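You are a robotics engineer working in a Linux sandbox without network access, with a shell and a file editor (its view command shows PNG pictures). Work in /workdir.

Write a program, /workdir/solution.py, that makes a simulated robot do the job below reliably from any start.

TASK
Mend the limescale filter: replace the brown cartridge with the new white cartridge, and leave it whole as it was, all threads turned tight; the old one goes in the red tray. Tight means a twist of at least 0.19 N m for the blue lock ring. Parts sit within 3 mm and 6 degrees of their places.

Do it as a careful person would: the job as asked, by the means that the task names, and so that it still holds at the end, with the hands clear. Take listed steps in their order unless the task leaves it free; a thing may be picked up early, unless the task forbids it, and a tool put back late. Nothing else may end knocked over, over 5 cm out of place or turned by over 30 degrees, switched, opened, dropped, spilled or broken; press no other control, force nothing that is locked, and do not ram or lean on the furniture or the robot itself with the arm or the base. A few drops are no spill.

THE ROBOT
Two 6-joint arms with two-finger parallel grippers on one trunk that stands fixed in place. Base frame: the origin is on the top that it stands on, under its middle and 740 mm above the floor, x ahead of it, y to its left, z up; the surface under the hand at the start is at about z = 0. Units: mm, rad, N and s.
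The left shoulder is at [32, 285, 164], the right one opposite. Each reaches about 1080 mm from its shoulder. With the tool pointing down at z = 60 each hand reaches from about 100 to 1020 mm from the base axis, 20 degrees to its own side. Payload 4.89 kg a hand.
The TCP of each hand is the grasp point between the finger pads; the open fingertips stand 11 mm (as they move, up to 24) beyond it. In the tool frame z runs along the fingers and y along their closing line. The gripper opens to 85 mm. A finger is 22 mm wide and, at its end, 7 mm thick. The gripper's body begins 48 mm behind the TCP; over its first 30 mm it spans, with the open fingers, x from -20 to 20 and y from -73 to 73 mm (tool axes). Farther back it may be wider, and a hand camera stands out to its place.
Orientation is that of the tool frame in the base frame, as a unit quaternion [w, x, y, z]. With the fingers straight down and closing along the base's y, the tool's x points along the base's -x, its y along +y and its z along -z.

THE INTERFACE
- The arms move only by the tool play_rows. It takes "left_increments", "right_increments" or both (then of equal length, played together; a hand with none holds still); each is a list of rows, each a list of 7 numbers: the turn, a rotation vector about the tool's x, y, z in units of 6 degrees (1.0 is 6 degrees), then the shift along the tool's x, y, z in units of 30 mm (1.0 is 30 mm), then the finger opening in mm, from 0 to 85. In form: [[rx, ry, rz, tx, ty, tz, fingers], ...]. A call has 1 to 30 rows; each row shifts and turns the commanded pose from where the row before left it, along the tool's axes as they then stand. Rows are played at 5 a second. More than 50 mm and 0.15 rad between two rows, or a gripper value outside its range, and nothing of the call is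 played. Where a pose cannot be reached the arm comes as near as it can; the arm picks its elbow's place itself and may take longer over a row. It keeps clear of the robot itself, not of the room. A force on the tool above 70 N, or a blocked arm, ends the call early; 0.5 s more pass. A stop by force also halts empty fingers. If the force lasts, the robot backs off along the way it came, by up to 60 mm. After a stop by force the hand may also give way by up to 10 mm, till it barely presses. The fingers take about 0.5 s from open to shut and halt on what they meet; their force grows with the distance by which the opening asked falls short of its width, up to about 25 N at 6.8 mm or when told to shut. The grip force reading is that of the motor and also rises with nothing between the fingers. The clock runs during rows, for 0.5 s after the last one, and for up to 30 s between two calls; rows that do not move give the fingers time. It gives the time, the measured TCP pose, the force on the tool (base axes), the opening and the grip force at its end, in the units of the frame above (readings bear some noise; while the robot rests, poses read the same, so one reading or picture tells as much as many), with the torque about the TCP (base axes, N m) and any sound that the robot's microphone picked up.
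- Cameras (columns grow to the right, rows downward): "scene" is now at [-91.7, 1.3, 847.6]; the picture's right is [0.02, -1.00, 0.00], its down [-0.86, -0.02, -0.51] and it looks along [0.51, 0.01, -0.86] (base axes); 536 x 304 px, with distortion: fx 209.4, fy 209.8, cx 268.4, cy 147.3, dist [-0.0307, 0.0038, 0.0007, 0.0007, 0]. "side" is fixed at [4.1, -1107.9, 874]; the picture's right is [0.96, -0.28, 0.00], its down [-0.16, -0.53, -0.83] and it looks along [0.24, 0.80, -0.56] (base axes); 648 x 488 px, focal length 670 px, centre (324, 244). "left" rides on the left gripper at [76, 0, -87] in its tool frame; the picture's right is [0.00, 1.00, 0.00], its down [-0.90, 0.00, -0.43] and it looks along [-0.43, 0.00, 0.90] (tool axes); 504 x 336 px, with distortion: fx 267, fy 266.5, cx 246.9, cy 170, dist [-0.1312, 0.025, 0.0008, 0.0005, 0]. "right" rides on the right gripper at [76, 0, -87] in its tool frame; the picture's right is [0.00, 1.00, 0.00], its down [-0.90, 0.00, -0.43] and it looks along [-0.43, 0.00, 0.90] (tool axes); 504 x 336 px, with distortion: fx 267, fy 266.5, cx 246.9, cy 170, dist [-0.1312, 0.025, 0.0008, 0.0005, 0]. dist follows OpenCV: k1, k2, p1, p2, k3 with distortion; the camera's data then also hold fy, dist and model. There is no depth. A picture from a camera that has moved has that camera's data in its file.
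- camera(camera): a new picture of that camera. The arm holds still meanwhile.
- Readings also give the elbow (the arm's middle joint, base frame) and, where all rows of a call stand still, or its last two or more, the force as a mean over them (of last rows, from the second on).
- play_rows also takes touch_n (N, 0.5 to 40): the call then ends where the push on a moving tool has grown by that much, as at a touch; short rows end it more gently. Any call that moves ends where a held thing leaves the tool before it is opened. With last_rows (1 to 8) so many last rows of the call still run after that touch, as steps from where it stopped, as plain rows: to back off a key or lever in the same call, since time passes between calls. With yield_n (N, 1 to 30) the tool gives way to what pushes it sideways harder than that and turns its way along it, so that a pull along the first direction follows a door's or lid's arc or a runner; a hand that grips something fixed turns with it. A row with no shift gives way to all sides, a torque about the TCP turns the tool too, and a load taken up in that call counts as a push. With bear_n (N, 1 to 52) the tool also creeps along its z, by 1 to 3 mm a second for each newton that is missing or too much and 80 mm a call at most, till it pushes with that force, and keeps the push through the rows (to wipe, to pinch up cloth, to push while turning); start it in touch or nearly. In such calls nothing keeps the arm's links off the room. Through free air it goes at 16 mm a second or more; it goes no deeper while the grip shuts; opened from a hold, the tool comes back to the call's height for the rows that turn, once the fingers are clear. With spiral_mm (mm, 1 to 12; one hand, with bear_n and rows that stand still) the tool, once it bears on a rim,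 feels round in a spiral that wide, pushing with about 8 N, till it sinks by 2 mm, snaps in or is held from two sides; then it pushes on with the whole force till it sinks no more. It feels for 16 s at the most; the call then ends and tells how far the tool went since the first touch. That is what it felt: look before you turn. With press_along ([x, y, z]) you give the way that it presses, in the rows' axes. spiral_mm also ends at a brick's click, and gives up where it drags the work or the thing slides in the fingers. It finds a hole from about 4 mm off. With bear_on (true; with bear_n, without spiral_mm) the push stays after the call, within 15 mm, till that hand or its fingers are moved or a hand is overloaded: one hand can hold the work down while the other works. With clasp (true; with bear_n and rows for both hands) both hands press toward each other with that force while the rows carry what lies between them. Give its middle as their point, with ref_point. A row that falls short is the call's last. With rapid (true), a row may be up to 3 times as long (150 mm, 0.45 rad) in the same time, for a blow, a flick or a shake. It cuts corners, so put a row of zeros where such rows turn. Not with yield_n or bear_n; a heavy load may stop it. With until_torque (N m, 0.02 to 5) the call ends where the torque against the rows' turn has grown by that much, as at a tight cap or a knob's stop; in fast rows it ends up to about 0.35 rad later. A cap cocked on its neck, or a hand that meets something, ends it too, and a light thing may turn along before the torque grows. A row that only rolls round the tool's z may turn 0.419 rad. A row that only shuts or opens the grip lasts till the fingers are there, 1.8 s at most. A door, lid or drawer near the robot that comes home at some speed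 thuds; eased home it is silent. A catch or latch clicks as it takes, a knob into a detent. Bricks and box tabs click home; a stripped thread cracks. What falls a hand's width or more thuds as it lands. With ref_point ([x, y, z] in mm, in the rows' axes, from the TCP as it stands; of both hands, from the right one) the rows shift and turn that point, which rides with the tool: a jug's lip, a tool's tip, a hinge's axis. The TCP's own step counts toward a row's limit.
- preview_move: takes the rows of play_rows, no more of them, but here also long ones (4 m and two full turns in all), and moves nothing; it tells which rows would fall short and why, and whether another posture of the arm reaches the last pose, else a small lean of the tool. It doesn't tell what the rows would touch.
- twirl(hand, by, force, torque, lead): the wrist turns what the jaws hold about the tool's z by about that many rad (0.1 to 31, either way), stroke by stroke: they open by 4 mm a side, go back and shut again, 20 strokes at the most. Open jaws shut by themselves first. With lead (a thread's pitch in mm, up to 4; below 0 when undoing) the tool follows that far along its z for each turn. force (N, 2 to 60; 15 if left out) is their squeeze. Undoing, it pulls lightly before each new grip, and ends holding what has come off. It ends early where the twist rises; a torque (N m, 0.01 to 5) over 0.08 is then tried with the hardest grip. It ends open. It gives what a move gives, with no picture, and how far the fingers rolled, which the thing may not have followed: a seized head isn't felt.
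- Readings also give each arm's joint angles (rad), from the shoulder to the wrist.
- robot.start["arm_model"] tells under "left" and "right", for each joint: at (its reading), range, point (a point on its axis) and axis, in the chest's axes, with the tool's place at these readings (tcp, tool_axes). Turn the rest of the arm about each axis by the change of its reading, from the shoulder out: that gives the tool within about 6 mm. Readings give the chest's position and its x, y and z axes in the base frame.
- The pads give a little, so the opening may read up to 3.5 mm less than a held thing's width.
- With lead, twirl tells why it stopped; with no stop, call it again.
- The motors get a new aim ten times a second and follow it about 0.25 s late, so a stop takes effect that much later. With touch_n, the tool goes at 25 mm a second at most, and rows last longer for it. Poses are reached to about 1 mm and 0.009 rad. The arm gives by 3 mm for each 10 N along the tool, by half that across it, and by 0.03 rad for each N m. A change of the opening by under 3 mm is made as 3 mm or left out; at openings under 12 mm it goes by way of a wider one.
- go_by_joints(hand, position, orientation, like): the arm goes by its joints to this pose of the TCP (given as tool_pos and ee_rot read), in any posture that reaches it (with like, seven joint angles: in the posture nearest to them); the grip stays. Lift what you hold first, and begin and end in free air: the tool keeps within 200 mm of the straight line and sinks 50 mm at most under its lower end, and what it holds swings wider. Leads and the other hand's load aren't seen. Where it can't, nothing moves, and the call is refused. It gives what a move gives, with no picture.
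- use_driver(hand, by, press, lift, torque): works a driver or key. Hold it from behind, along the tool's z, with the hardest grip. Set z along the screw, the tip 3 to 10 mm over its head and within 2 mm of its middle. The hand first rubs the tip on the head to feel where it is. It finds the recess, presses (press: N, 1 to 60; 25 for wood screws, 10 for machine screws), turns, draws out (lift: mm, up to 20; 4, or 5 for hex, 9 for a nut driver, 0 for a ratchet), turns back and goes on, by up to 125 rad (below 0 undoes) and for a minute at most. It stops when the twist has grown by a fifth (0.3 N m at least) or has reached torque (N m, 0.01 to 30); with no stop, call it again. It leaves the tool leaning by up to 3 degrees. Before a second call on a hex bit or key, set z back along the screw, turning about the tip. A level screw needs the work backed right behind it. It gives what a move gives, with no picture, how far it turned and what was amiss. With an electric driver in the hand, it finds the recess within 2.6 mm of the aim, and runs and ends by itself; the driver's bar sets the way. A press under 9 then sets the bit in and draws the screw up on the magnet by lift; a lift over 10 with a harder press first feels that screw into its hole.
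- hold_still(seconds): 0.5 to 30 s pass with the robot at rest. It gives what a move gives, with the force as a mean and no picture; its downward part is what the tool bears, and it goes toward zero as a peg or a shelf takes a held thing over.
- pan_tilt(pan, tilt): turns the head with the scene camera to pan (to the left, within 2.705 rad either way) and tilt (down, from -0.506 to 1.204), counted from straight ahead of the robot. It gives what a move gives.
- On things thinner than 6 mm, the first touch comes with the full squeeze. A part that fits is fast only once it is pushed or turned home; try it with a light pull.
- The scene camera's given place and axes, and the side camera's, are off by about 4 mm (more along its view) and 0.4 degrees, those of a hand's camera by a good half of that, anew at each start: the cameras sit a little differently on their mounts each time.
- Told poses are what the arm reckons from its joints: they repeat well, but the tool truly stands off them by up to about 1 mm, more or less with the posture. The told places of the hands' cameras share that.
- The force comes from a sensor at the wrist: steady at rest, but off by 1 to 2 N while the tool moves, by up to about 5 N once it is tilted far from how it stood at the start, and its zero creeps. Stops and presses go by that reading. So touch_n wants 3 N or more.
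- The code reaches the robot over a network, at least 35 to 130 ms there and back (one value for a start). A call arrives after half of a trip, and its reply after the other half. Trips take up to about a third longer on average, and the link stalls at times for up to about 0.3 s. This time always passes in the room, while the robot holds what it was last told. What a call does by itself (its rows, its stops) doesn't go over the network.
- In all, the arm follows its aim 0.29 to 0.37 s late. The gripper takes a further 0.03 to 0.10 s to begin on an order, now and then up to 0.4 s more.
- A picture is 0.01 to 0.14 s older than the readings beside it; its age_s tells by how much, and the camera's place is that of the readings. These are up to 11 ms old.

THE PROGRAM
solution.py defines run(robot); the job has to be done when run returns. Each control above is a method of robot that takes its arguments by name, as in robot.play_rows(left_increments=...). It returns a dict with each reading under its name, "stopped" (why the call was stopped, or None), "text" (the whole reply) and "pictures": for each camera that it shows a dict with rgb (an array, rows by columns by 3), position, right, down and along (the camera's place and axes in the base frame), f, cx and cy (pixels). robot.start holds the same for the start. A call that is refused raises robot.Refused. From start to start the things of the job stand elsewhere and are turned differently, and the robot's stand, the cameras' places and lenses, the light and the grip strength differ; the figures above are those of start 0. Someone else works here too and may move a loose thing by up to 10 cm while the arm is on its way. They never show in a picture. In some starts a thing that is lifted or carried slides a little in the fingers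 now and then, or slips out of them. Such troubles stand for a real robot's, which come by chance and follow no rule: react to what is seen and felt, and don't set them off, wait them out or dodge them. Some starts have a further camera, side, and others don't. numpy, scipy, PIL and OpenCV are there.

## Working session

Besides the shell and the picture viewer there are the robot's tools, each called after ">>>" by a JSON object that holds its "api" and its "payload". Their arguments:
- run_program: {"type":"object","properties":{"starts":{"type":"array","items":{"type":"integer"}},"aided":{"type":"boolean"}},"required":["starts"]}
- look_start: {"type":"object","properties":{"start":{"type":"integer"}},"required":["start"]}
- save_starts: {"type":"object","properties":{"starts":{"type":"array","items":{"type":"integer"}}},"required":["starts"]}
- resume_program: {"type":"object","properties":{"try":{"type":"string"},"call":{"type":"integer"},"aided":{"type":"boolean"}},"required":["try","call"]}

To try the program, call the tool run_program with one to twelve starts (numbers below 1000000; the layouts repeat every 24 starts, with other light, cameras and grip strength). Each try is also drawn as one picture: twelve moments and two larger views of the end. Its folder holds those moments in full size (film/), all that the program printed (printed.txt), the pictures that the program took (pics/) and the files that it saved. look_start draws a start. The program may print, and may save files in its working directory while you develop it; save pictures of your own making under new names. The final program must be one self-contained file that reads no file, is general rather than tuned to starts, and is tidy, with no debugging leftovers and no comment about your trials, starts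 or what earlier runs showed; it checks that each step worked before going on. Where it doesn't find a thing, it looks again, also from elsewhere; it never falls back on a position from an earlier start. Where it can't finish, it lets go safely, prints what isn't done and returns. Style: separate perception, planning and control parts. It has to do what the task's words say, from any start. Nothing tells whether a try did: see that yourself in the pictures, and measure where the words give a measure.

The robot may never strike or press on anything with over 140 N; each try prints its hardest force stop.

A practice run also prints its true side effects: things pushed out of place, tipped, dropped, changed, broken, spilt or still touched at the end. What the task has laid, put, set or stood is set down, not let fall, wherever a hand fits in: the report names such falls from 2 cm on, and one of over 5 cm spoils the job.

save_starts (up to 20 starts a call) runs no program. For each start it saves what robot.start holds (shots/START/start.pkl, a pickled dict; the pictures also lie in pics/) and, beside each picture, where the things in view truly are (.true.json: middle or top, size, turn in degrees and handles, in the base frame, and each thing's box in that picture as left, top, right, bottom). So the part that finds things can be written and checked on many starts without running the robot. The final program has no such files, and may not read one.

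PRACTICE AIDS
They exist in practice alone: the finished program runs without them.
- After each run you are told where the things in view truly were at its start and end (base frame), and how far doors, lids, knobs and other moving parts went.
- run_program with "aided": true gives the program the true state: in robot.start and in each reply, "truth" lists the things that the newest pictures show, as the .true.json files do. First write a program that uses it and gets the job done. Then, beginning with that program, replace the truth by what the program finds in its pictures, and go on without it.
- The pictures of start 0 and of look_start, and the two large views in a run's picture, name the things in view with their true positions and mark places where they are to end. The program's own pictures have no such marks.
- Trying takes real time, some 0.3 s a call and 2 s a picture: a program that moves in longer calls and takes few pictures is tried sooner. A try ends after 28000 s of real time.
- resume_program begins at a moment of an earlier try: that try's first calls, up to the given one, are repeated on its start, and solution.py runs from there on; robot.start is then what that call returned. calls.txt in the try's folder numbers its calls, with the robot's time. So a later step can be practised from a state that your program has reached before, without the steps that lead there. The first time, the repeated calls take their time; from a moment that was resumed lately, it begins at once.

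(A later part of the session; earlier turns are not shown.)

```bash
cd /workdir/dev; cat p0_base.py p5b_parts.py
```

```text
"""Replace the cartridge of a limescale filter with a two-armed robot.

The lock ring sits too far down the dome for a grip from above, so it is turned by a slanted hand
that circles the filter's axis while pressing the loose head onto the table. Dome and ring are then
set aside together, the cartridges are swapped, and the filter is closed and tightened again.

Parts: shared geometry, perception, planning, control, and the job. Units: mm, degrees, N, N m.
"""
import itertools
import math
from collections import namedtuple
from functools import cached_property

import cv2
import numpy as np
from scipy import ndimage
from scipy.optimize import least_squares
from scipy.sparse.csgraph import connected_components
from scipy.spatial import cKDTree
from scipy.spatial.transform import Rotation

# ======================================================================================
# Shared geometry
# ======================================================================================

UP = np.array([0.0, 0.0, 1.0])
SIDES = ("right", "left")

# A pose of the tool whose closing line is level. At tilt 0 the fingers point down; a positive tilt
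# leans the wrist toward the bearing `yaw`, with the hand camera on the upper side.
Pose = namedtuple("Pose", "p yaw tilt")

# How a round part sits in the fingers: the tool's tilt that stands it upright, and then the TCP's
# height over its foot and the distance of its axis ahead of the TCP, toward the camera's side.
# `roll` turns all that about the tool's z: it is 90 for a part that is held by its two ends.
Hold = namedtuple("Hold", "ahead grip tilt roll", defaults=(0.0,))


class Trouble(Exception):
    """A step could not be done."""


class Slipped(Trouble):
    """A held part has left the fingers."""

    def __init__(self, part):
        super().__init__(f"the {part.name} slipped out of the fingers")
        self.part = part


def unit(v):
    return v / np.linalg.norm(v, axis=-1, keepdims=True)


def wrap(angle):
    return (angle + 180.0) % 360.0 - 180.0


def bearing(v):
    return math.degrees(math.atan2(v[1], v[0]))


def toward(angle):
    return np.array([math.cos(math.radians(angle)), math.sin(math.radians(angle)), 0.0])


def at(xy, z):
    return np.array([xy[0], xy[1], z], float)


def apart(a, b):
    """Level distance between two places."""
    return math.hypot(a[0] - b[0], a[1] - b[1])


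def tool_axes(yaw, tilt):
    """Rotation matrix whose columns are the tool's x, y and z in the base frame."""
    out, c, s = toward(yaw), math.cos(math.radians(tilt)), math.sin(math.radians(tilt))
    return np.column_stack([s * UP - c * out, toward(yaw + 90.0), -c * UP - s * out])


def shifted(pose, by):
    return pose._replace(p=pose.p + by)


def raised(pose, z):
    return pose._replace(p=at(pose.p, z))


def held_at(hold):
    """A held part's foot and axis in the tool frame."""
    axes = tool_axes(0.0, hold.tilt) @ Rotation.from_euler("z", hold.roll, degrees=True).as_matrix()
    return axes.T @ (-hold.ahead, 0.0, -hold.grip), axes.T @ UP


def swung(hold, angle):
    """The hold after the part has swung by this angle about the ends of the finger pads."""
    pivot = np.array([0.0, 0.0, 12.0])
    ahead, _, grip = tool_axes(0.0, hold.tilt + angle) @ -pivot + tool_axes(0.0, hold.tilt) @ pivot
    return Hold(hold.ahead + ahead, hold.grip + grip, hold.tilt + angle)


def holding_pose(hold, foot, yaw):
    """The tool's pose that stands a held part upright on this place."""
    return Pose(foot + hold.ahead * toward(yaw) + hold.grip * UP, yaw, hold.tilt)


def hold_of(pose, foot, axis):
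    """The hold that fingers shut at this pose have on a part."""
    roll = 90.0 * (abs(toward(pose.yaw + 90.0) @ axis) > 0.7)
    axes = tool_axes(pose.yaw + roll, pose.tilt)
    tilt = math.degrees(math.atan2(axes[:, 0] @ axis, -axes[:, 2] @ axis))
    ahead, _, grip = tool_axes(0.0, tilt) @ axes.T @ (pose.p - foot)
    return Hold(ahead, grip, tilt, roll)


def drawn_back(pose, by):
    return shifted(pose, -by * tool_axes(pose.yaw, pose.tilt)[:, 2])


class Handler:
    """Finds, takes and puts down the loose parts, and keeps track of where they are."""

    def __init__(self, cell):
        self.cell = cell
        self.on_head = [OLD, DOME]
        self.sightings = {}             # where each part was last known to be
        self.fallen = set()             # parts that have not been in a hand since they fell
        self.tray = None

    # ---- finding ----

    def note_tray(self, blob):
        planner = self.cell.planner
        self.tray = at(blob.place, TRAY_FLOOR)
        planner.claim("tray", self.tray, 100.0, 70.0)
        planner.set_obstacle("tray", [at(self.tray, TRAY_RIM) + r * toward(a) for r in (65, 85) for a in range(0, 360, 10)])

    def find_tray(self):
        self.note_tray(self.cell.search("red tray", find_tray, self.tray, 210.0, [Patch("red", TRAY_RIM, 90.0, 190.0)]))

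    @staticmethod
    def finder(part):
        return find_dome if part is DOME else lambda view, near: find_cartridge(view, part, near)

    def note(self, part, sighting):
        self.sightings[part] = sighting
        self.cell.note_part(part, sighting)

    def set_on_head(self, part, is_on):
        self.on_head = [other for other in self.on_head if other is not part] + [part] * is_on
        self.cell.note_head(top=max([SPIGOT_Z] + [SEAT_Z + other.length for other in self.on_head]))

    def find_part(self, part):
        hint = self.sightings.get(part)
        patch = Patch("blue", 12.0, 40.0, 90.0) if part is DOME else Patch(part.bands[0].colour, 45.0, 12.0, 50.0)
        self.note(part, self.cell.search(part.name, self.finder(part), hint and hint.foot, 200.0, [patch]))
        log('found', part.name, self.sightings[part])  #D

    def height_on_head(self, part, guess):
        """How high the part's foot (of the dome: its ring's) stands over the seat, or None if it is not on the head."""
        cell = self.cell
        for turn in range(2):
            cell.find_head(other_side=turn > 0)
            z, support = foot_height(cell.view, part, cell.plate.xy, SEAT_Z + guess)
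            log('   on head?', part.name, '%.1f sup %.2f' % (z - SEAT_Z, support))  #D
            if support > 0.45:
                return z - SEAT_Z
        return None

    def find_fallen(self, part, near):
        self.set_on_head(part, False)
        self.fallen.add(part)
        self.sightings[part] = Sighting(at(near, 0), UP, 0.0)
        self.find_part(part)

    def recover(self, part):
        """After a part has left the fingers: gets the hand clear, and finds the part and what it may have knocked off."""
        cell, arm = self.cell, self.cell.arm
        below = arm.place
        arm.set_fingers(OPEN)
        arm.feel(shifted(arm.pose, 70.0 * UP), 4.0, 6.0)
        if self.height_on_head(part, 5.0 * (part is DOME)) is not None:
            self.set_on_head(part, True)
        else:
            self.find_fallen(part, below)
            for other in list(self.on_head):
                if self.height_on_head(other, 0.0) is None:
                    self.find_fallen(other, cell.plate.xy)

    # ---- taking ----

    def grip(self, part, pose, sighting):
        """From the approach pose, goes in and shuts the fingers. Backs out if they do not get the part."""
        arm = self.cell.arm
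        start = arm.pose
        span = part.length if hold_of(pose, sighting.foot, sighting.axis).roll else part.width
        opening = min(OPEN, span + (26.0 if sighting.axis[2] > 0.9 else 18.0))
        arm.set_fingers(opening)
        went_in = arm.feel(drawn_back(pose, 45.0), 8.0, 6.0) and arm.settle() and arm.feel(pose, 4.0, 3.5)
        if not went_in and np.linalg.norm(arm.place - pose.p) < 9.0:
            went_in = arm.move(drawn_back(arm.pose, 2.0))
        if went_in and arm.grip(span):
            arm.part, arm.hold = part, hold_of(arm.measured(), sighting.foot, sighting.axis)
            log('gripped', part.name, arm.side, 'w %.1f' % arm.width, 'yaw %.0f' % pose.yaw, np.array(arm.hold), 'F', arm.force, 'off', arm.place - pose.p)  #D
            self.cell.note_part(part, None)
            self.fallen.discard(part)
            return True
        log('missed', part.name, went_in, arm.width, arm.place, pose.p)  #D
        arm.set_fingers(opening)
        arm.move(start, shift=20.0)
        return False

    def lift(self, pose, by):
        """Lifts the part from where it was gripped, and farther by what it has slid in the fingers."""
        arm = self.cell.arm
        arm.move(shifted(pose, by * UP), shift=15.0)
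        slid = self.check_hold()
        if slid:
            arm.move(shifted(pose, (by + slid) * UP), shift=15.0)

    def comes_off(self):
        """Draws the held part up a little. If it would take the head along, eases it down again and gives False."""
        arm = self.cell.arm
        start = arm.measured()
        if arm.feel(shifted(arm.pose, 22.0 * UP), 1.5, 6.0):
            return True
        log('stuck', arm.force, arm.place)  #D
        arm.move(raised(arm.pose, start.p[2]))
        return False

    def take(self, part, errand):
        """Gets the part into a hand that can go on to the errand. False if it sits fast on the head."""
        if part in self.on_head:
            return self.draw_out(part, errand)
        self.pick_up(part, errand)
        return True

    def draw_out(self, part, errand):
        cell = self.cell
        lift = (SEAT_Z + NEW.length if part is DOME else SPIGOT_Z) - SEAT_Z + 20.0
        for _ in range(5):
            foot = at(cell.plate.xy, SEAT_Z)
            taking = Errand(upright_grips(part, foot, lift), load_spheres(OPEN), ("head",))
            poses = cell.approach(taking, errand) or cell.approach(taking)
            if poses is None:
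                raise Trouble(f"no hand gets at the {part.name}")
            arm = cell.arm
            plate = find_plate(cell.look(), foot)
            if plate is None or apart(plate.xy, foot) > 8.0:
                cell.find_head()
                continue
            cell.note_head(plate)
            log('head err', plate.xy - tr('head')[:2], 'yaw %.1f' % plate.yaw, len(plate.holes))  #D
            foot = at(plate.xy, SEAT_Z)
            pose = poses[1]._replace(p=foot + part.grip * UP)
            if self.grip(part, pose, Sighting(foot, UP, 1.0)):
                if not self.comes_off():
                    arm.release()
                    arm.move(shifted(pose, 60.0 * UP))
                    return False
                self.lift(pose, lift)
                self.set_on_head(part, False)
                return True
        raise Trouble(f"the fingers did not get the {part.name}")

    def sight_closely(self, part, known):
        """Looks again from the approach pose. Gives the part if it still is about as known, else finds it anew."""
        seen = self.finder(part)(self.cell.look(), known.foot)
        if seen is None:
            self.find_part(part)
            return None
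        self.note(part, seen)
        log('saw', part.name, 'err', seen.foot + seen.axis * (43 if part is DOME else 38) - tr(part.name if part is not DOME else 'dome'), 'support %.2f' % seen.support)  #D
        return seen if np.linalg.norm(seen.foot - known.foot) < 14.0 and seen.axis @ known.axis > 0.97 else None

    def pick_up(self, part, errand):
        """Takes a loose part from above. A lying one is stood up first, a far one is brought nearer."""
        cell = self.cell
        styles = [SLANTED, PLUMB] + [ENDWISE] * (part.length < OPEN)
        for _ in range(12):
            known = self.sightings[part]
            if known.axis[2] < 0.9:
                self.stand_up(part, known, styles)
                continue
            taking = Errand(upright_grips(part, known.foot, 40.0), load_spheres(part.width + 26.0), (part.name, "tray"))
            goes_on = cell.approach(taking, errand)
            poses = (goes_on or cell.approach(taking)
                     or cell.approach(taking._replace(options=upright_grips(part, known.foot, 40.0, tilt=45.0))))
            if poses is None:
                raise Trouble(f"no hand gets at the {part.name}")
            seen = self.sight_closely(part, known)
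            if seen and self.grip(part, poses[1]._replace(p=seen.foot + part.grip * UP), seen):
                self.lift(cell.arm.pose, 40.0)
                if goes_on:
                    return
                self.put_on_table(MIDDLE)
        raise Trouble(f"the {part.name} could not be picked up")

    def stand_up(self, part, known, styles):
        """Stands a lying part on its foot. Where there is no room for that grip, lays it in the open instead.

        The styles are tried in their order; one that misses goes to the end of the list. If none has
        room, the hand feels its way down beside the filter's other parts.
        """
        cell = self.cell
        neighbours = ("head", OLD.name, NEW.name, DOME.name)
        choices = [(style, ()) for style in styles] + [(style, neighbours) for style in styles if style is not SLANTED]
        for style, beside in choices:
            skip = (part.name, "low clutter", *beside) + ("tray",) * (style is not SLANTED)
            opening = OPEN if style is ENDWISE else part.width + 18.0
            taking = Errand(lying_grips(part, known.foot, known.axis, style), load_spheres(opening), skip)
            poses = cell.approach(taking, least=8.0 if style is SLANTED else -math.inf)
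            if poses:
                break
        else:
            raise Trouble(f"no hand gets at the lying {part.name}")
        planned = poses[1]
        seen = self.sight_closely(part, known)
        if seen is None:
            return
        pose = min((way[1] for way in lying_grips(part, seen.foot, seen.axis, style)),
                   key=lambda pose: abs(pose.tilt - planned.tilt) + abs(wrap(pose.yaw - planned.yaw)))
        pose = pose._replace(yaw=planned.yaw + wrap(pose.yaw - planned.yaw))
        if not self.grip(part, pose, seen):
            styles.sort(key=lambda other: other is style)
            return
        self.lift(pose, 75.0)
        styles.sort(key=lambda other: other is not SLANTED)
        self.put_on_table(seen.foot if style is SLANTED else MIDDLE, lying=style is not SLANTED)

    # ---- putting down ----

    def check_hold(self, view=None):
        """Measures whether the held part has slid or swung in the fingers, and gives how far its foot has moved."""
        arm = self.cell.arm
        hold = None if arm.hold.roll else find_in_hand(view or self.cell.look(), arm.part, arm.place, arm.axes, arm.hold)
        log('in hand', arm.part.name, np.array(arm.hold), '->', None if hold is None else np.array(hold), 'true centre', arm.axes.T @ (tr(arm.part.name if arm.part is not DOME else 'dome') - arm.place))  #D
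        moved = 0.0 if hold is None else np.linalg.norm(held_at(hold)[0] - held_at(arm.hold)[0])
        if moved < 3.0:
            return 0.0
        log('   hold changed', np.array(arm.hold), np.array(hold))  #D
        arm.hold = hold
        return moved

    def stance(self, lying):
        """The hold by which the tool is placed: that of the held part, or one that leaves it on its side."""
        arm = self.cell.arm
        foot, axis = held_at(arm.hold)
        return Hold(0.0, (foot + axis * arm.part.length / 2)[2] + arm.part.width / 2, 0.0) if lying else arm.hold

    def ways_down(self, place, lift, lying):
        """Ways to put the held part on a place; a lying one is laid so that the hand can stand it up from there."""
        planner, arm = self.cell.planner, self.cell.arm

        def can_stand_up(pose):
            foot, axis = (tool_axes(pose.yaw, pose.tilt) @ vector for vector in held_at(arm.hold))
            grips = lying_grips(arm.part, pose.p + foot, axis, SLANTED)
            return any(merit > GOOD_ROOM + 3 for merit, _ in planner.rank(arm.side, grips, load_spheres(OPEN)))

        return [way for way in set_downs(self.stance(lying), place, lift) if not lying or can_stand_up(way[1])]

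    def set_down(self, place, lift, skip=(), lying=False, slack=4.5):
        """Lowers the held part onto this place and lets go. False unless it comes to rest, at most `slack` too high."""
        cell, arm = self.cell, self.cell.arm
        part = arm.part
        poses = cell.reach(self.ways_down(place, lift, lying), skip)
        if poses is None:
            return False
        above = poses[0]
        self.check_hold()
        down = holding_pose(self.stance(lying), place, above.yaw)
        arm.move(shifted(down, (lift - 15.0) * UP), shift=15.0)
        touched = not arm.feel(shifted(down, -34.0 * UP), 2.0, 3.0)
        log('set down', part.name, touched, 'dz %.1f' % (arm.place[2] - down.p[2]), arm.force)  #D
        if touched and arm.place[2] > down.p[2] + 3.0:
            self.check_hold()
        if not touched or arm.place[2] > holding_pose(self.stance(lying), place, above.yaw).p[2] + slack + 4.5 * lying:
            arm.move(above, shift=15.0)
            return False
        foot, axis = held_at(arm.hold)
        self.note(part, Sighting(arm.place + arm.axes @ foot, arm.axes @ axis, 0.0))
        arm.release()
        arm.move(drawn_back(arm.pose, 60.0), shift=15.0)
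        return True

    def put_on_table(self, near, lying=False):
        """Puts the held part on a free place from which it can be taken again."""
        cell, arm = self.cell, self.cell.arm

        def errand(spot):
            ranks = (cell.planner.rank(side, upright_grips(arm.part, spot, 40.0), load_spheres(OPEN)) for side in SIDES)
            within_reach = any(rank and rank[0][0] > GOOD_ROOM for rank in ranks)
            return Errand(self.ways_down(spot, 40.0, lying) if within_reach else [], arm.load(), ())

        for spot, slack in zip(cell.free_spots(near, errand), (4.5, 4.5, 20.0, 20.0, 40.0, 40.0)):
            log('spot', spot)  #D
            if self.set_down(spot, 40.0, lying=lying, slack=slack):
                return
        raise Trouble(f"there is no free place for the {arm.part.name}")

    def put_down_here(self):
        """Lowers the held part onto whatever lies beneath it, and lets go."""
        arm = self.cell.arm
        arm.feel(raised(arm.pose, 0.0), 4.0)
        arm.release()
        arm.feel(drawn_back(arm.pose, 60.0), 4.0, 6.0)

    def tray_errand(self, part):
        hold = Hold(0.0, part.grip, 0.0)
        return Errand(set_downs(hold, self.tray, 70.0), load_spheres(part.width, part, hold), ("tray",))

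    def head_errand(self, part):
        hold = Hold(0.0, part.grip, 0.0)
        entry = NEW.length if part is DOME else SPIGOT_Z - SEAT_Z
        return Errand(seatings(hold, at(self.cell.plate.xy, SEAT_Z), entry), load_spheres(part.width, part, hold), ("head",))

    def put_in_tray(self):
        """Stands the held part in the tray; where that fails, on the table."""
        cell = self.cell
        for _ in range(4):
            if cell.reach(set_downs(cell.arm.hold, self.tray, 70.0), ("tray",)) is None:
                break
            aim = self.tray
            seen = find_tray(cell.look(), aim) or cell.watch(find_tray, aim, 210.0)
            log('   tray seen', seen and seen.place - tr('tray'))  #D
            if seen is None:
                break
            self.note_tray(seen)
            if apart(self.tray, aim) < 15.0 and self.set_down(self.tray, 50.0, ("tray",)):
                return
        self.put_on_table(MIDDLE)

    def is_in_tray(self, part):
        self.find_tray()
        seen = self.finder(part)(self.cell.view, self.sightings[part].foot)
        if seen is None:
            self.find_part(part)
        else:
            self.note(part, seen)
        seen = self.sightings[part]
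        middle = seen.foot + seen.axis * part.length / 2
        log('in tray?', middle, self.tray)  #D
        return apart(middle, self.tray) < 50.0 and (seen.axis[2] > 0.97 or middle[2] < TRAY_RIM)

    def put_on_head(self):
        """Puts the held part down over what stands on the head; if that fails or the part has slid, on the table."""
        cell, arm = self.cell, self.cell.arm
        part, entry = arm.part, cell.head_top - SEAT_Z
        for _ in range(4):
            seat = at(cell.plate.xy, SEAT_Z)
            poses = cell.reach(seatings(arm.hold, seat, entry), ("head",))
            if poses is None:
                break
            view = cell.look()
            self.check_hold(view)
            if abs(arm.hold.grip - part.grip) > 14.0 or abs(arm.hold.tilt) > 8.0:
                break
            plate = find_plate(view, seat) or cell.watch(find_plate, seat, 260.0)
            if plate is None:
                break
            cell.note_head(plate)
            log('head err', plate.xy - tr('head')[:2], 'yaw %.1f' % plate.yaw, len(plate.holes))  #D
            if cell.view is view and apart(plate.xy, seat) < 8.0 and self.lower(at(plate.xy, SEAT_Z), poses[0].yaw, entry):
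                arm.release()
                arm.move(drawn_back(arm.pose, 70.0), shift=15.0)
                return self.set_on_head(part, True)
        self.put_on_table(cell.plate.xy)
        cell.find_head()

    def lower(self, seat, yaw, entry):
        """Lowers the held part, working it past the rims that it meets. Lifts it again unless it stays on the head."""
        arm = self.cell.arm

        def seated():
            return holding_pose(arm.hold, seat, yaw)

        def gap():
            return arm.place[2] - seated().p[2]

        arm.move(shifted(seated(), (entry + 8.0) * UP), shift=15.0)
        arm.settle()
        arm.feel(shifted(seated(), -8.0 * UP), 1.8, 3.5)
        log('lower', arm.part.name, 'short %.1f' % gap(), 'F', arm.force)  #D
        if gap() > 2.0:
            arm.feel(shifted(seated(), -8.0 * UP), 1.8, 5.0)
            log('   again short %.1f' % gap(), 'F', arm.force)  #D
        for _ in range(3):
            # A ring that rests on its thread no longer tells where the dome is.
            if gap() > 3.5 + PITCH * TURNS * (arm.part is DOME):
                self.check_hold()
            if gap() > 3.5 and apart(arm.place, seated().p) < 6.0:
                arm.work_down()
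                log('   spiral short %.1f' % gap(), 'F', arm.force, 'off', (arm.place - seated().p)[:2], arm.reply['stopped'])  #D
        if gap() <= 3.5 or not self.comes_off():
            return True
        arm.move(raised(arm.pose, max(arm.pose.p[2], seated().p[2] + entry + 8.0)), shift=10.0)
        return False
```

```bash
cd /workdir/dev; cat p1d_find.py p1b_fit.py
```

```text
def blobs(view, colour, z, smallest, largest):
    """The patches of a colour within these widths (mm), taken as lying at this height."""
    found = []
    for margin in (0.0, 0.1):
        mask = cv2.morphologyEx((view.tint(colour, margin) > 0.5).astype(np.uint8), cv2.MORPH_CLOSE, np.ones((3, 3)))
        for contour in cv2.findContours(mask, cv2.RETR_EXTERNAL, cv2.CHAIN_APPROX_NONE)[0]:
            if cv2.contourArea(contour) >= 5:
                middle, sides, _ = cv2.minAreaRect(view.on_level(contour[:, 0], z)[:, :2].astype(np.float32))
                if smallest <= max(sides) <= largest and all(apart(middle, blob.place) > 4 for blob in found):
                    found.append(Blob(at(middle, z), min(sides), max(sides)))
    return found


def likely_places(views, tops, patches):
    """Places that show these patches, those that do so most often first; pictures printed on tall things are left out."""
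    tall = cKDTree(np.vstack([tops[tops[:, 2] > 160, :2], [(1e4, 1e4)]]))
    seen = np.reshape([(*blob.place, i) for i, (view, patch) in enumerate(itertools.product(views, patches))
                       for blob in blobs(view, *patch)
                       if np.linalg.norm(blob.place[:2]) < 750 and tall.query(blob.place[:2])[0] > 35], (-1, 4))
    places = []
    while len(seen):
        close = np.linalg.norm(seen[:, None, :2] - seen[:, :2], axis=2) < 55
        best = max(close, key=lambda group: len(set(seen[group, 3])))
        places.append(np.median(seen[best, :3], 0))
        seen = seen[np.linalg.norm(seen[:, :3] - places[-1], axis=1) > 90]
    return places


def bare_share(view, xy, radius):
    """The share of a disc on the table that shows the table's grey, or None if it is out of view."""
    disc = np.array([at(xy, 0) + r * toward(a) for r in np.linspace(0.2, 1, 5) * radius for a in range(0, 360, 15)])
    if view.shows(disc).all():
        return float(view.sample(view.tint("grey"), view.project(disc)[None]).mean())
    return None


def fit_part(views, part, foot, axis, spread):
    """Refines a part's pose; `spread` is the doubt about its height (mm) and about its lean (rad)."""
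    u = unit(np.cross(axis, UP)) if abs(axis[2]) < 0.9 else across(axis)[0]
    v = np.cross(u, axis)
    pivot = part.bands[-1].end * (1.0 if abs(axis[2]) > 0.9 else 0.5)

    def layout(unknowns):
        turned = unit(axis + unknowns[3] * u + unknowns[4] * v)
        return unknowns[:3] - pivot * turned, turned

    swing = spread[1] if abs(axis[2]) > 0.9 else 0.3
    unknowns, support = fit_bands(views, part.bands, layout, np.r_[foot + pivot * axis, 0, 0],
                                  np.array([30.0, 30.0, spread[0], swing, spread[1]]))
    return Sighting(*layout(unknowns), support)


def best_of(sightings):
    return max((s for s in sightings if s.support > 0.4), key=lambda s: s.support, default=None)


def find_cartridge(view, part, near, reach=170.0):
    """The best match for a standing or lying cartridge around a place, or None."""
    colour, guesses = part.bands[0].colour, []
    for top in blobs(view, colour, part.length + 4, 20, 45):
        guesses.append((top.place - part.length * UP, UP, (4.0, 0.005)))
    caps = blobs(view, colour, part.width * 0.6, 14, 45)
    for a, b in itertools.permutations(caps, 2):
        if 54 < apart(a.place, b.place) < 80:
            axis = unit(b.place - a.place)
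            middle = at((a.place + b.place) / 2 - 2.2 * axis, part.width / 2)
            guesses.append((middle - axis * part.length / 2, axis, (2.0, 0.04)))
    return best_of(fit_part([view], part, *guess) for guess in guesses if apart(guess[0], near) < reach)


def find_standing_dome(view, near, reach=170.0, z=0.0):
    """The dome as it stands upright in its ring at this height, or None."""
    return best_of(fit_part([view], DOME, at(blob.place, z), UP, (0.5, 0.005))
                   for blob in blobs(view, "blue", z + 12, 50, 80) if apart(blob.place, near) < reach)


def wall_contrast(view, sighting):
    """How plainly the two long edges of the clear dome show where this sighting puts them."""
    sideways = unit(np.cross(sighting.axis, view.place - sighting.foot))
    points = (sighting.foot + np.arange(34.0, 72.0, 2.0)[:, None, None] * sighting.axis
              + np.arange(-25.0, 25.1)[:, None] * sideways)
    grey = np.log(view.sample(view.rgb.mean(2), view.project(points)) + 20)
    ridges = np.abs(np.median(grey[:, :-4] + grey[:, 4:] - 2 * grey[:, 2:-2], 0))
    return min(ridges[:11].max(), ridges[-11:].max())


def find_lying_dome(view, near, reach=170.0):
    """The dome on its side, borne by the rim of its ring and by its closed end, or None."""
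    band = DOME.bands[0]
    level = (band.start + band.end) / 2
    ring = best_of(fit_part([view], DOME, at(blob.place, band.radius) - level * toward(yaw), toward(yaw), (1.0, 0.04))
                   for blob in blobs(view, "blue", band.radius + 6, 48, 80) if apart(blob.place, near) < reach
                   for yaw in range(0, 180, 20))
    if ring is None:
        return None
    middle = ring.foot + level * ring.axis
    axes = [unit(toward(bearing(sense * ring.axis)) - DOME_DROOP * UP) for sense in (1, -1)]
    ways = [Sighting(middle - level * axis, axis, ring.support) for axis in axes]
    (faint, _), (plain, index) = sorted((wall_contrast(view, way), i) for i, way in enumerate(ways))
    return ways[index] if plain > max(2.0 * faint, 0.035) else None


def find_dome(view, near):
    standing = find_standing_dome(view, near)
    if standing is not None and standing.support > 0.6:
        return standing
    return best_of(found for found in (standing, find_lying_dome(view, near)) if found is not None)


def find_tray(view, near, reach=220.0):
    trays = [blob for blob in blobs(view, "red", TRAY_RIM, 115, 155) if blob.narrow > 115 and apart(blob.place, near) < reach]
    return min(trays, key=lambda blob: apart(blob.place, near), default=None)


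def foot_height(view, part, xy, guess):
    """The height of the foot of a part that stands on this axis, and the share of its outline found."""
    unknowns, support = fit_bands([view], part.bands[-1:], lambda x: (at(xy, 0) + x, UP), [0, 0, guess],
                                  np.array([0.12, 0.12, 10.0]))
    return unknowns[2], support


def find_in_hand(view, part, place, axes, hold):
    """Measures anew how a part sits between the fingers of the tool at this pose, or gives None."""
    def layout(unknowns):
        foot, axis = held_at(Hold(*unknowns[:3]))
        return place + axes @ (foot + (0, unknowns[3], 0)), axes @ axis

    def best_fit(slides, leans, doubt):
        guesses = [swung(hold._replace(grip=hold.grip + slide), lean) for slide in slides for lean in leans]
        return max((fit_bands([view], part.bands, layout, [*guess[:3], 0.0], np.array([doubt, 6.0, 5.0, 0.5]), (12, 7, 4, 2, 2))
                    for guess in guesses), key=lambda fit: fit[1])

    unknowns, support = best_fit((0, 8), (0,), 1.0)
    if support < 0.55:
        far, far_support = best_fit((0, 12, 24, 36), (0, -8, 8, -16, 16, -30, 30, -46, 46), 4.0)
        if far_support > support + 0.15:
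            unknowns, support = far, far_support
    return Hold(*unknowns[:3]) if support > 0.35 else None


# A part is seen by its coloured bands, given along its axis from its foot. `faces` tells which of a
# band's two end faces lie open to view.
Band = namedtuple("Band", "colour radius start end faces")
Part = namedtuple("Part", "name length width grip bands")
Sighting = namedtuple("Sighting", "foot axis support")
Blob = namedtuple("Blob", "place narrow wide")
Patch = namedtuple("Patch", "colour z smallest largest")


def cartridge(name, colour):
    return Part(name, 76.0, 28.0, 58.0, (Band(colour, 13.8, 0.0, 17.0, (True, False)),
                                         Band(colour, 13.8, 69.7, 76.0, (False, True))))


NEW = cartridge("white cartridge", "green")
OLD = cartridge("brown cartridge", "tan")
DOME = Part("dome with the lock ring", 86.0, 38.0, 63.0, (Band("blue", 28.8, 0.6, 18.6, (True, True)),))
DOME_DROOP = 0.15                   # the slope of its axis when the dome lies on its side
TRAY_RIM, TRAY_FLOOR = 30.0, 4.0
SEAT_Z, SPIGOT_Z = 42.0, 58.0       # dome and cartridge stand on the seat, round the spigot
RING_Z, PITCH, TURNS = 51.6, 2.0, 3.0


def across(axis):
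    """Two unit vectors square to the axis and to each other."""
    u = unit(np.cross(axis, (1.0, 0.0, 0.0) if abs(axis[0]) < 0.8 else UP))
    return u, np.cross(axis, u)


def outline(view, foot, axis, band):
    """Points on the band's visible border, as offsets from the foot, and their outward normals in the picture."""
    u, v = across(axis)
    turn = np.linspace(0, 2 * np.pi, 48, endpoint=False)[:, None]
    radial, tangent = np.cos(turn) * u + np.sin(turn) * v, np.cos(turn) * v - np.sin(turn) * u
    points, tangents = [], []
    for level, sense, is_open in ((band.start, -1, band.faces[0]), (band.end, 1, band.faces[1])):
        rim = level * axis + band.radius * radial
        sight = unit(view.place - foot - rim)
        wall = np.sum(radial * sight, 1)
        face_shows = sense * sight[0] @ axis > 0
        keep = wall < 0 if face_shows and is_open else wall > (0.3 if face_shows else 0.0)
        if face_shows and not is_open and abs(sight[0] @ axis) > 0.6:
            continue
        points.append(rim[keep])
        tangents.append(tangent[keep])
    sight = view.place - foot
    level_sight = sight - axis * (sight @ axis)
    reach = np.linalg.norm(level_sight)
    if reach > max(1.5 * band.radius, 0.5 * abs(sight @ axis)):
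        front, lean = level_sight / reach, band.radius / reach
        for sense in (-1, 1):
            edge = band.radius * (lean * front + sense * math.sqrt(1 - lean ** 2) * np.cross(axis, front))
            levels = np.arange(band.start + 1.5, band.end - 1, 1.5)[:, None]
            points.append(edge + levels * axis)
            tangents.append(np.tile(axis, (len(levels), 1)))
    points, tangents = np.vstack(points), np.vstack(tangents)
    pixels = view.project(foot + points)
    normals = unit(view.project(foot + points + 0.1 * tangents) - pixels)[:, ::-1] * (1, -1)
    middle = view.project(foot + axis * (band.start + band.end) / 2)
    return points, normals * np.sign(np.sum(normals * (pixels - middle), 1))[:, None]


def find_edges(view, tint, pixels, normals, reach):
    """Along each normal, the offset (pixels) at which the colour ends, and whether it plainly does."""
    steps = np.arange(-reach - 3.0, reach + 3.01, 0.5)
    lines = pixels[:, None] + steps[:, None] * normals[:, None]
    colour = view.sample(tint, lines)
    sums = np.cumsum(colour, 1)
    drop = (2 * sums[:, 6:-6] - sums[:, :-12] - sums[:, 12:]) / 6 - 0.01 * np.abs(steps[6:-6])
    rough = steps[6:-6][drop.argmax(1)]
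    near = np.arange(-3.0, 3.01, 0.25)
    for _ in range(2):
        lines = pixels[:, None] + (rough[:, None] + near)[..., None] * normals[:, None]
        profile = view.sample(view.rgb, lines)
        inside, outside = profile[:, 1:5].mean(1), profile[:, -5:-1].mean(1)
        contrast = inside - outside
        share = np.sum((profile - outside[:, None]) * contrast[:, None], 2) / (np.sum(contrast ** 2, 1)[:, None] + 1)
        rough = rough + 0.25 * np.clip(share[:, 4:-4], 0, 1).sum(1) - 2.125
    return rough, (drop.max(1) > 0.4) & (view.sample(view.clear, lines).min(1) > 0.99)


def fit_bands(views, bands, layout, guess, spread, reaches=(7, 4, 2, 2)):
    """Fits a part's outline to the pictures.

    `layout` turns the unknowns into the part's foot and axis; `spread` tells how far each unknown is
    likely to lie from its guess. Returns the unknowns and the share of the outline found in the worst view.
    """
    guess = np.array(guess, float)
    unknowns, support = guess, 0.0
    tints = [{colour: view.tint(colour) for colour in {band.colour for band in bands}} for view in views]
    for reach in reaches:
        foot, axis = layout(unknowns)
        found, totals = [], []
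        for view, tint in zip(views, tints):
            parts = []
            for band in bands:
                points, normals = outline(view, foot, axis, band)
                if len(points):
                    pixels = view.project(foot + points)
                    offsets, plain = find_edges(view, tint[band.colour], pixels, normals, reach)
                    parts.append((points, normals, np.sum(pixels * normals, 1) + offsets, plain))
            points, normals, targets, plain = (np.concatenate(column) for column in zip(*parts))
            found.append((view, points[plain], normals[plain], targets[plain]))
            totals.append(len(points))

        def misses(trial):
            new_foot, new_axis = layout(trial)
            moved = [new_foot + points + np.cross(np.cross(axis, new_axis), points) for _, points, _, _ in found]
            return [np.sum(view.project(points) * normals, 1) - targets
                    for points, (view, _, normals, targets) in zip(moved, found)]

        def residuals(trial):
            edges = np.concatenate(misses(trial))
            return np.concatenate([edges / (1 + (edges / (0.35 * reach)) ** 2) ** 0.4, (trial - guess) / spread])

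        unknowns = least_squares(residuals, unknowns, x_scale=spread, max_nfev=12).x
        support = min(np.sum(np.abs(miss) < 1.0) / total for miss, total in zip(misses(unknowns), totals))
    return unknowns, support
```

```bash
cd /workdir/dev; cat p2_plan.py
```

```text
# ======================================================================================
# Planning
# ======================================================================================

SAFE_Z = 390.0          # a tool at this height passes over everything on the table
GOOD_ROOM = 14.0        # clearance that a path should keep
ROW_SHIFT, ROW_TURN = 30.0, 8.0
OPEN = 85.0
RING_TILT = 55.0
UNSEEN_X = -135.0       # behind this line the cameras see little, so the low hand stays out
MIDDLE = (330.0, 0.0)   # both hands reach well round this place
YAWS = np.arange(-180.0, 180.0, 15.0)

# Something for a hand to do: pose lists to choose from, the spheres that cover fingers and load,
# and the names of the things that it may come close to.
Errand = namedtuple("Errand", "options load skip")

# Styles of grip on a lying part, as the tool's turn from the part's axis and its tilt. A slanted grip
# can stand the part on its foot; the others need less room, and serve to move it into the open.
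SLANTED = ((180, -30), (180, -21), (180, -12), (0, 42), (0, 50))
PLUMB = ((0, 0), (180, 0))
ENDWISE = ((90, 0), (270, 0))

# Spheres (x, y, z, radius) that cover the hand, in the tool frame.
HAND_SPHERES = np.array([
    (0, -48, -38, 23), (0, 48, -38, 23), (0, -48, -68, 24), (0, 48, -68, 24), (0, 0, -72, 24),
    (80, 0, -97, 24), (55, 0, -113, 13), (-42, 0, -100, 24),
    (0, 0, -122, 42), (0, 0, -160, 42), (0, 0, -200, 42), (0, 0, -242, 44), (0, 0, -268, 42)], float)

# Spheres that cover the trunk: its foot, the bracket on it and the camera's mast.
TRUNK_SPHERES = np.array(
    [(0, 0, 25, 54), (0, 0, 70, 42)] + [(x, 0, 120, 36) for x in (-75, -45, -15, 15, 50)]
    + [(-0.19 * rise, 0, 120 + rise, 28) for rise in range(30, 720, 35)], float)


def between(a, b, shift=ROW_SHIFT, turn=ROW_TURN):
    """Poses along the straight way from a (left out) to b."""
    count = max(1, math.ceil(np.linalg.norm(b.p - a.p) / shift - 1e-6),
                math.ceil(math.hypot(b.yaw - a.yaw, b.tilt - a.tilt) / turn - 1e-6))
    return [Pose(a.p + (b.p - a.p) * k, a.yaw + (b.yaw - a.yaw) * k, a.tilt + (b.tilt - a.tilt) * k)
            for k in np.arange(1, count + 1) / count]


def pose_span(a, b):
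    """About how far the hand travels between two poses."""
    return np.linalg.norm(a.p - b.p) + 2.0 * math.hypot(a.yaw - b.yaw, a.tilt - b.tilt)


class Linkage:
    """Closed-form postures of one arm (elbow up), as spheres for clearance checks."""

    def __init__(self, start, side):
        model = start["arm_model"][side]
        points = np.array(model["point"]) + start["chest position"]
        normal, tool_z = np.array(model["axis"][1]), np.array(model["tool_axes"])[:, 2]
        offsets = (points - points[0]) @ normal
        flat = points - np.outer(offsets, normal)
        wrist_to_tcp = np.array(model["tcp"]) + start["chest position"] - points[5]
        self.base = points[0]
        self.sign = float(np.sign(offsets[5]))
        self.upper_offset, self.fore_offset, self.wrist_offset = np.abs(offsets[[1, 3, 5]])
        self.upper, self.fore = np.linalg.norm(flat[3] - flat[1]), np.linalg.norm(flat[4] - flat[3])
        self.hand = abs(wrist_to_tcp @ tool_z)
        self.wrist = math.sqrt(wrist_to_tcp @ wrist_to_tcp - self.hand ** 2)
        self.bend_range = model["range"][3]
        self.roll_limit = math.degrees(model["range"][6][1]) - 5.0

    def posture(self, poses):
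        """Tool axes, joint places, wrist roll and whether each pose can be reached."""
        tcp = np.array([pose.p for pose in poses])
        axes = np.array([tool_axes(pose.yaw, pose.tilt) for pose in poses])
        wrist2 = tcp - self.hand * axes[:, :, 2]
        offset = wrist2 - self.base
        radius = np.hypot(offset[:, 0], offset[:, 1])
        heading = np.arctan2(offset[:, 1], offset[:, 0]) - self.sign * np.arcsin(
            np.minimum(self.wrist_offset / radius, 1.0))
        ahead = np.column_stack([np.cos(heading), np.sin(heading), 0 * heading])
        inward = self.sign * np.cross(UP, ahead)
        link = unit(self.sign * np.cross(axes[:, :, 2], inward))
        wrist1 = wrist2 - self.wrist * link
        reach, rise = np.sum((wrist1 - self.base) * ahead, 1), wrist1[:, 2] - self.base[2]
        bend = np.arccos(np.clip((reach ** 2 + rise ** 2 - self.upper ** 2 - self.fore ** 2)
                                 / (2 * self.upper * self.fore), -1, 1))
        lean = np.arctan2(reach, rise) - np.arctan2(self.fore * np.sin(bend), self.upper + self.fore * np.cos(bend))
        elbow = self.base + self.upper * (np.sin(lean)[:, None] * ahead + np.cos(lean)[:, None] * UP)
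        roll = np.degrees(np.arctan2(np.sum(link * axes[:, :, 1], 1), -np.sum(link * axes[:, :, 0], 1)))
        plain = np.degrees(heading) - np.array([pose.yaw for pose in poses])
        roll = plain + wrap(roll - plain)
        ok = ((radius > self.wrist_offset + 45) & (np.abs(roll) < self.roll_limit)
              & (bend > self.bend_range[0] + 0.3) & (bend < self.bend_range[1] - 0.08))
        joints = dict(shoulder=self.base + self.upper_offset * inward, elbow=elbow + self.upper_offset * inward,
                      knee=elbow + self.fore_offset * inward, wrist1=wrist1, wrist2=wrist2, link=link,
                      fore=wrist1 - (self.wrist_offset - self.fore_offset) * inward, inward=inward)
        return tcp, axes, joints, roll, ok

    def spheres(self, poses, extra):
        """Spheres of the outer arm with `extra` (tool frame), of the inner arm, and the reachability."""
        tcp, axes, j, _, ok = self.posture(poses)

        def chain(a, b, radii):
            k = np.linspace(0, 1, len(radii))[None, :, None]
            centres = a[:, None] * (1 - k) + b[:, None] * k
            return np.concatenate([centres, np.broadcast_to(np.array(radii, float)[None, :, None],
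                                                            (len(tcp), len(radii), 1))], 2)

        local = np.vstack([HAND_SPHERES, extra])
        hand = np.concatenate([tcp[:, None] + np.einsum("nij,kj->nki", axes, local[:, :3]),
                               np.broadcast_to(local[None, :, 3:], (len(tcp), len(local), 1))], 2)
        outer = np.concatenate([hand, chain(j["wrist2"], j["wrist1"] - 20 * j["link"], [44] * 4),
                                chain(j["wrist1"], j["fore"] - 20 * j["inward"], [44] * 5)], 1)
        fore = chain(j["fore"], j["knee"], [46] * 8 + [62] * 3)
        foot = np.broadcast_to(self.base, tcp.shape)
        inner = np.concatenate([chain(foot * (1, 1, 0.2), foot, [76, 66, 66]),
                                chain(foot, j["shoulder"] + 15 * j["inward"], [62] * 4),
                                chain(j["shoulder"], j["elbow"], [62] + [56] * 8 + [64])], 1)
        return outer, fore, inner, ok

    def unwound(self, pose):
        """The same pose with its yaw counted so that the wrist's roll is smallest."""
        roll = self.posture([pose])[3][0]
        return pose._replace(yaw=pose.yaw + 360.0 * round(roll / 360.0))

    def rest_pose(self):
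        """High up and swung back, which turns the shoulder away from the table's middle."""
        outward = -self.sign * 135.0
        return Pose(at(self.base + 480.0 * toward(outward), SAFE_Z + 10), outward, 0.0)

    def swing(self, a, b):
        """Poses from a to b on an arc round the front of the arm's base, which keeps the hand away from it."""
        (r0, h0), (r1, h1) = [(apart(q.p, self.base), bearing(q.p - self.base)) for q in (a, b)]
        sweep = h1 - h0
        length = math.hypot(r1 - r0, b.p[2] - a.p[2], math.radians(sweep) * max(r0, r1))
        count = max(1, math.ceil(length / ROW_SHIFT), math.ceil(math.hypot(b.yaw - a.yaw, b.tilt - a.tilt) / ROW_TURN))
        return [Pose(at(self.base + (r0 + (r1 - r0) * k) * toward(h0 + sweep * k), a.p[2] + (b.p[2] - a.p[2]) * k),
                     a.yaw + (b.yaw - a.yaw) * k, a.tilt + (b.tilt - a.tilt) * k)
                for k in np.arange(1, count + 1) / count]


def sphere_gaps(moving, fixed):
    """Smallest gap, for each pose, between its spheres and the fixed ones (shared or per pose)."""
    fixed = fixed if fixed.ndim == 3 else fixed[None]
    span = np.linalg.norm(moving[:, :, None, :3] - fixed[:, None, :, :3], axis=3)
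    return (span - moving[:, :, None, 3] - fixed[:, None, :, 3]).min((1, 2))


def load_spheres(opening, part=None, hold=None):
    """Spheres, in the tool frame, that cover the fingers and a part between them."""
    spheres = [(0, side * (opening / 2 + 5), z, 12) for side in (-1, 1) for z in (-12, 10)]
    if part is not None:
        foot, axis = held_at(hold)
        spheres += [(*(foot + level * axis), part.width / 2 + 2) for level in np.arange(12, part.length, 18)]
        spheres += [(*(foot + 16 * axis), part.bands[0].radius + 2)]
    return np.array(spheres, float)


def tube_points(foot, axis, length, radius):
    """Points over the surface of a cylinder."""
    u, v = across(axis)
    turn = np.linspace(0, 2 * np.pi, 14, endpoint=False)[:, None]
    rim = np.vstack([radius * (np.cos(turn) * u + np.sin(turn) * v), np.zeros(3)])
    return np.vstack([foot + axis * step + rim for step in np.linspace(0, length, int(length / 10) + 2)])


def head_points(plate, top):
    """Points over the head with its unions, and over what stands on it up to this height."""
    along = toward(plate.yaw)
    corners = on_plate(plate.xy, plate.yaw, [(x, y) for x in range(-60, 61, 20) for y in (-40, 40)], PLATE_TOP)
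    return np.vstack([corners, tube_points(at(plate.xy, 22) - 64 * along, along, 128, 14),
                      tube_points(at(plate.xy, 0), UP, 58, 29), tube_points(at(plate.xy, 0), UP, top, 19)])


def ring_pose(xy, z, yaw):
    """The slanted grip on the ring at this height."""
    return drawn_back(Pose(at(xy, z), yaw, RING_TILT), 8.0)


class Planner:
    """Knows what stands on the table and finds poses and paths that keep clear of it."""

    def __init__(self, start):
        self.links = {side: Linkage(start, side) for side in SIDES}
        self.obstacles = {}
        self.tops = np.zeros((0, 3))
        self.claims = {}                # the patches of the table that belong to things known by name

    def own_body(self, points):
        """Which of these points lie on the trunk, on the arms' feet or in the sweep of their shoulders."""
        near = cKDTree(TRUNK_SPHERES[:, :3]).query(points)[0] < 75
        for link in self.links.values():
            near |= np.linalg.norm(points[:, :2] - link.base[:2], axis=1) < np.where(points[:, 2] > 70, 225.0, 100.0)
        return near

    def set_tops(self, tops):
        """Takes everything under these tops as clutter, but for what belongs to things known by name."""
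        for place, radius, height in self.claims.values():
            spans = np.linalg.norm(tops[:, :2] - place[:2], axis=1)
            tops = tops[(spans > radius) | (spans > 0.7 * radius) & (tops[:, 2] > height)]
        self.tops = tops
        for name, group in (("low clutter", tops[tops[:, 2] < 40]), ("tall clutter", tops[tops[:, 2] >= 40])):
            self.set_obstacle(name, [at(top, z) for top in group for z in np.arange(top[2], 0, -20.0)])

    def claim(self, name, place, radius, height):
        """From now on, the tops round this place count as those of the thing with this name."""
        self.claims[name] = (place, radius, height)
        self.set_tops(self.tops)

    def set_obstacle(self, name, points):
        if points is None or len(points) == 0:
            self.obstacles.pop(name, None)
            self.claims.pop(name, None)
        else:
            self.obstacles[name] = cKDTree(points)

    def floor_gaps(self, spots):
        """Level distance from each spot to the nearest known thing or foot of the robot."""
        solid = [tree.data[:, :2] for tree in self.obstacles.values()]
        solid += [tube_points(at(xy, 0), UP, 0, 100)[:, :2] for xy in [(0, 0)] + [link.base for link in self.links.values()]]
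        return cKDTree(np.vstack(solid)).query(np.array(spots)[:, :2])[0]

    def room(self, side, poses, extra, skip=()):
        """Clearance of the arm at each pose, the other arm at rest; very low where out of reach."""
        outer, fore, inner, ok = self.links[side].spheres(poses, extra)
        other = self.links[SIDES[side == "right"]]
        resting = np.concatenate(other.spheres([other.rest_pose()], load_spheres(OPEN))[:3], 1)[0]
        whole = np.concatenate([outer, fore, inner[:, 7:]], 1)
        body = np.delete(outer, np.s_[len(HAND_SPHERES):len(HAND_SPHERES) + len(extra)], 1)
        gaps = [sphere_gaps(whole, TRUNK_SPHERES), sphere_gaps(whole, resting) - 20.0, sphere_gaps(outer, inner) - 15.0,
                sphere_gaps(outer[:, :8], fore), (body[..., 2] - body[..., 3]).min(1) + 8.0,
                (np.maximum(outer[..., 0] - UNSEEN_X, outer[..., 2] - SAFE_Z + 60) - outer[..., 3]).min(1)]
        for name, tree in self.obstacles.items():
            if name not in skip:
                span = tree.query(whole[..., :3], distance_upper_bound=160.0)[0]
                gaps.append((span - whole[..., 3]).min(1))
        return np.where(ok, np.min(gaps, 0), -999.0)

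    def rank(self, side, options, extra, skip=(), yaw=None):
        """Sorts equally long pose lists by clearance and by a small turn from this yaw: (merit, poses)."""
        if not options:
            return []
        link = self.links[side]
        turns = 360.0 * np.round(link.posture([poses[0] for poses in options])[3] / 360.0)
        options = [[pose._replace(yaw=pose.yaw + turn) for pose in poses] for poses, turn in zip(options, turns)]
        rooms = self.room(side, [pose for poses in options for pose in poses], extra, skip).reshape(len(options), -1)
        yaw = bearing(options[0][0].p - link.base) if yaw is None else yaw
        ranked = [(min(room, GOOD_ROOM + 8) - 0.02 * abs(poses[0].yaw - yaw), poses)
                  for room, poses in zip(rooms.min(1), options) if room > 2]
        return sorted(ranked, key=lambda option: -option[0])

    def ring_window(self, side, xy, z):
        """The widest span of yaws (low, high) over which the hand can circle the ring, or None."""
        yaws = self.links[side].unwound(ring_pose(xy, z, 0.0)).yaw + np.arange(-240.0, 241.0, 7.5)
        rooms = np.min([self.room(side, [drawn_back(ring_pose(xy, z, yaw), back) for yaw in yaws], load_spheres(72), ("head",))
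                        for back in (0.0, 55.0)], 0)
        for least in (GOOD_ROOM + 4, GOOD_ROOM - 4, 4.0):
            labels, _ = ndimage.label(rooms > least)
            span = yaws[labels == np.bincount(labels, labels > 0).argmax()] if labels.any() else []
            if len(span) > (6 if least > 5 else 4):
                spare = max(0.0, span[-1] - span[0] - 135.0) / 2
                return span[0] + spare, span[-1] - spare
        return None

    def routes(self, side, start, goal, extra):
        """Paths that keep clear, the roomier first. Near an end that is tight, a path may be as tight as it."""
        link = self.links[side]
        ends = self.room(side, [start, goal], extra)

        def clear(poses, wanted):
            spans = np.array([(pose_span(pose, start), pose_span(pose, goal)) for pose in poses])
            needed = (np.maximum(ends, -30.0) - 1.5 + 0.15 * np.maximum(spans - 40.0, 0.0)).min(1)
            return self.room(side, poses, extra) >= np.minimum(needed, wanted)

        for wanted, roundabout in ((GOOD_ROOM + 6, False), (10.0, False), (10.0, True), (2.0, False), (2.0, True)):
            if ends[1] <= 0:
                return
            if roundabout:
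                path = wander(start, goal, lambda poses: clear(poses, wanted))
            else:
                path = next((path for path in hops(link, start, goal) if clear(path, wanted).all()), None)
            if path:
                yield path


def hops(link, start, goal):
    """Paths that go up, across and down again, the lowest first."""
    floor = max(start.p[2], goal.p[2])
    for height in [floor] + [z for z in (130, 170, 220, 280, 340, SAFE_Z + 10) if z > floor + 15]:
        a, b = raised(start, height), raised(goal, height)
        upright = [a._replace(tilt=0.0), b._replace(tilt=0.0)]
        for stops in ([], upright, [upright[0], upright[1]._replace(yaw=a.yaw), upright[1]],
                      [upright[0], upright[0]._replace(yaw=b.yaw), upright[1]]):
            stops = [start, a, *stops, b, goal]
            yield [pose for here, there in zip(stops, stops[1:]) if pose_span(here, there) > 0.01
                   for pose in link.swing(here, there)] or [goal]


def wander(start, goal, clear):
    """A path through tight places, or None: trees of clear moves grow from both ends till they meet."""
    random = np.random.default_rng(0)
    heights = min(start.p[2], goal.p[2]), max(start.p[2], goal.p[2], SAFE_Z + 60)
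    tilts = min(start.tilt, goal.tilt, 0.0), max(start.tilt, goal.tilt, 0.0)
    trees = [[start]], [[goal]]

    def grow(tree, target):
        branch = min(tree, key=lambda stops: pose_span(stops[-1], target))
        way = between(branch[-1], target)
        count = int(np.cumprod(clear(way)).sum())
        if count:
            tree.append(branch + [way[count - 1]])
        return count > 0, count == len(way)

    for turn in range(500):
        tree, other = trees[turn % 2], trees[1 - turn % 2]
        seed = tree[random.integers(len(tree))][-1]
        place = seed.p + random.normal(0.0, 130.0, 3)
        target = Pose(at(place, np.clip(place[2], *heights)), seed.yaw + random.normal(0.0, 40.0),
                      float(np.clip(seed.tilt + random.normal(0.0, 25.0), *tilts)))
        if grow(tree, target)[0] and grow(other, tree[-1][-1])[1]:
            stops, path = trees[0][-1] + trees[1][-1][-2::-1], []
            while len(stops) > 1:
                last = next((i for i in range(len(stops) - 1, 1, -1) if clear(between(stops[0], stops[i])).all()), 1)
                path, stops = path + between(stops[0], stops[last]), stops[last:]
            return path
    return None


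def lookouts(place, z, past=0.0, aside=0.0):
    """Poses at this height from which the hand camera sees the place; the TCP stands this far past and beside it."""
    return [[Pose(at(place, z) + past * toward(yaw) + across_by * toward(yaw + 90.0), yaw, 0.0)]
            for yaw in YAWS for across_by in {aside, -aside}]


def upright_grips(part, foot, lift, tilt=0.0):
    """Ways to take a standing part: approach, grip, lifted."""
    grips = [Pose(foot + part.grip * UP, yaw, tilt) for yaw in YAWS]
    return [[drawn_back(grip, part.length + 46.0 - part.grip), grip, shifted(grip, lift * UP)] for grip in grips]


def lying_grips(part, foot, axis, style):
    """Ways to take a lying part in this style: approach, grip, lifted."""
    options = []
    for turn, tilt in style:
        lean = math.radians(abs(tilt))
        middle = foot + (part.grip - (4.0 if style is SLANTED else 20.0)) * axis
        fingertips = (14.0 if style is ENDWISE else 22.0) * math.cos(lean) + 11.0 * math.sin(lean)
        grip = drawn_back(Pose(middle, bearing(axis) + turn, tilt), (fingertips + 4.0 - part.width / 2) / math.cos(lean))
        options.append([drawn_back(grip, 75.0), grip, shifted(grip, 75.0 * UP)])
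    return options


def set_downs(hold, foot, lift):
    """Ways to stand a held part on a place: above it, down, hand drawn back."""
    downs = [holding_pose(hold, foot, yaw) for yaw in YAWS]
    return [[shifted(down, lift * UP), down, drawn_back(down, 60.0)] for down in downs]


def seatings(hold, seat, entry):
    """Ways to put a held part on the head, whose top is this far over the seat: lookout, above, down, hand drawn back."""
    return [[Pose(seat + (entry + hold.grip + 40.0) * UP + 45.0 * toward(way[0].yaw), way[0].yaw, hold.tilt), *way]
            for way in set_downs(hold, seat, entry + 12.0)]
```

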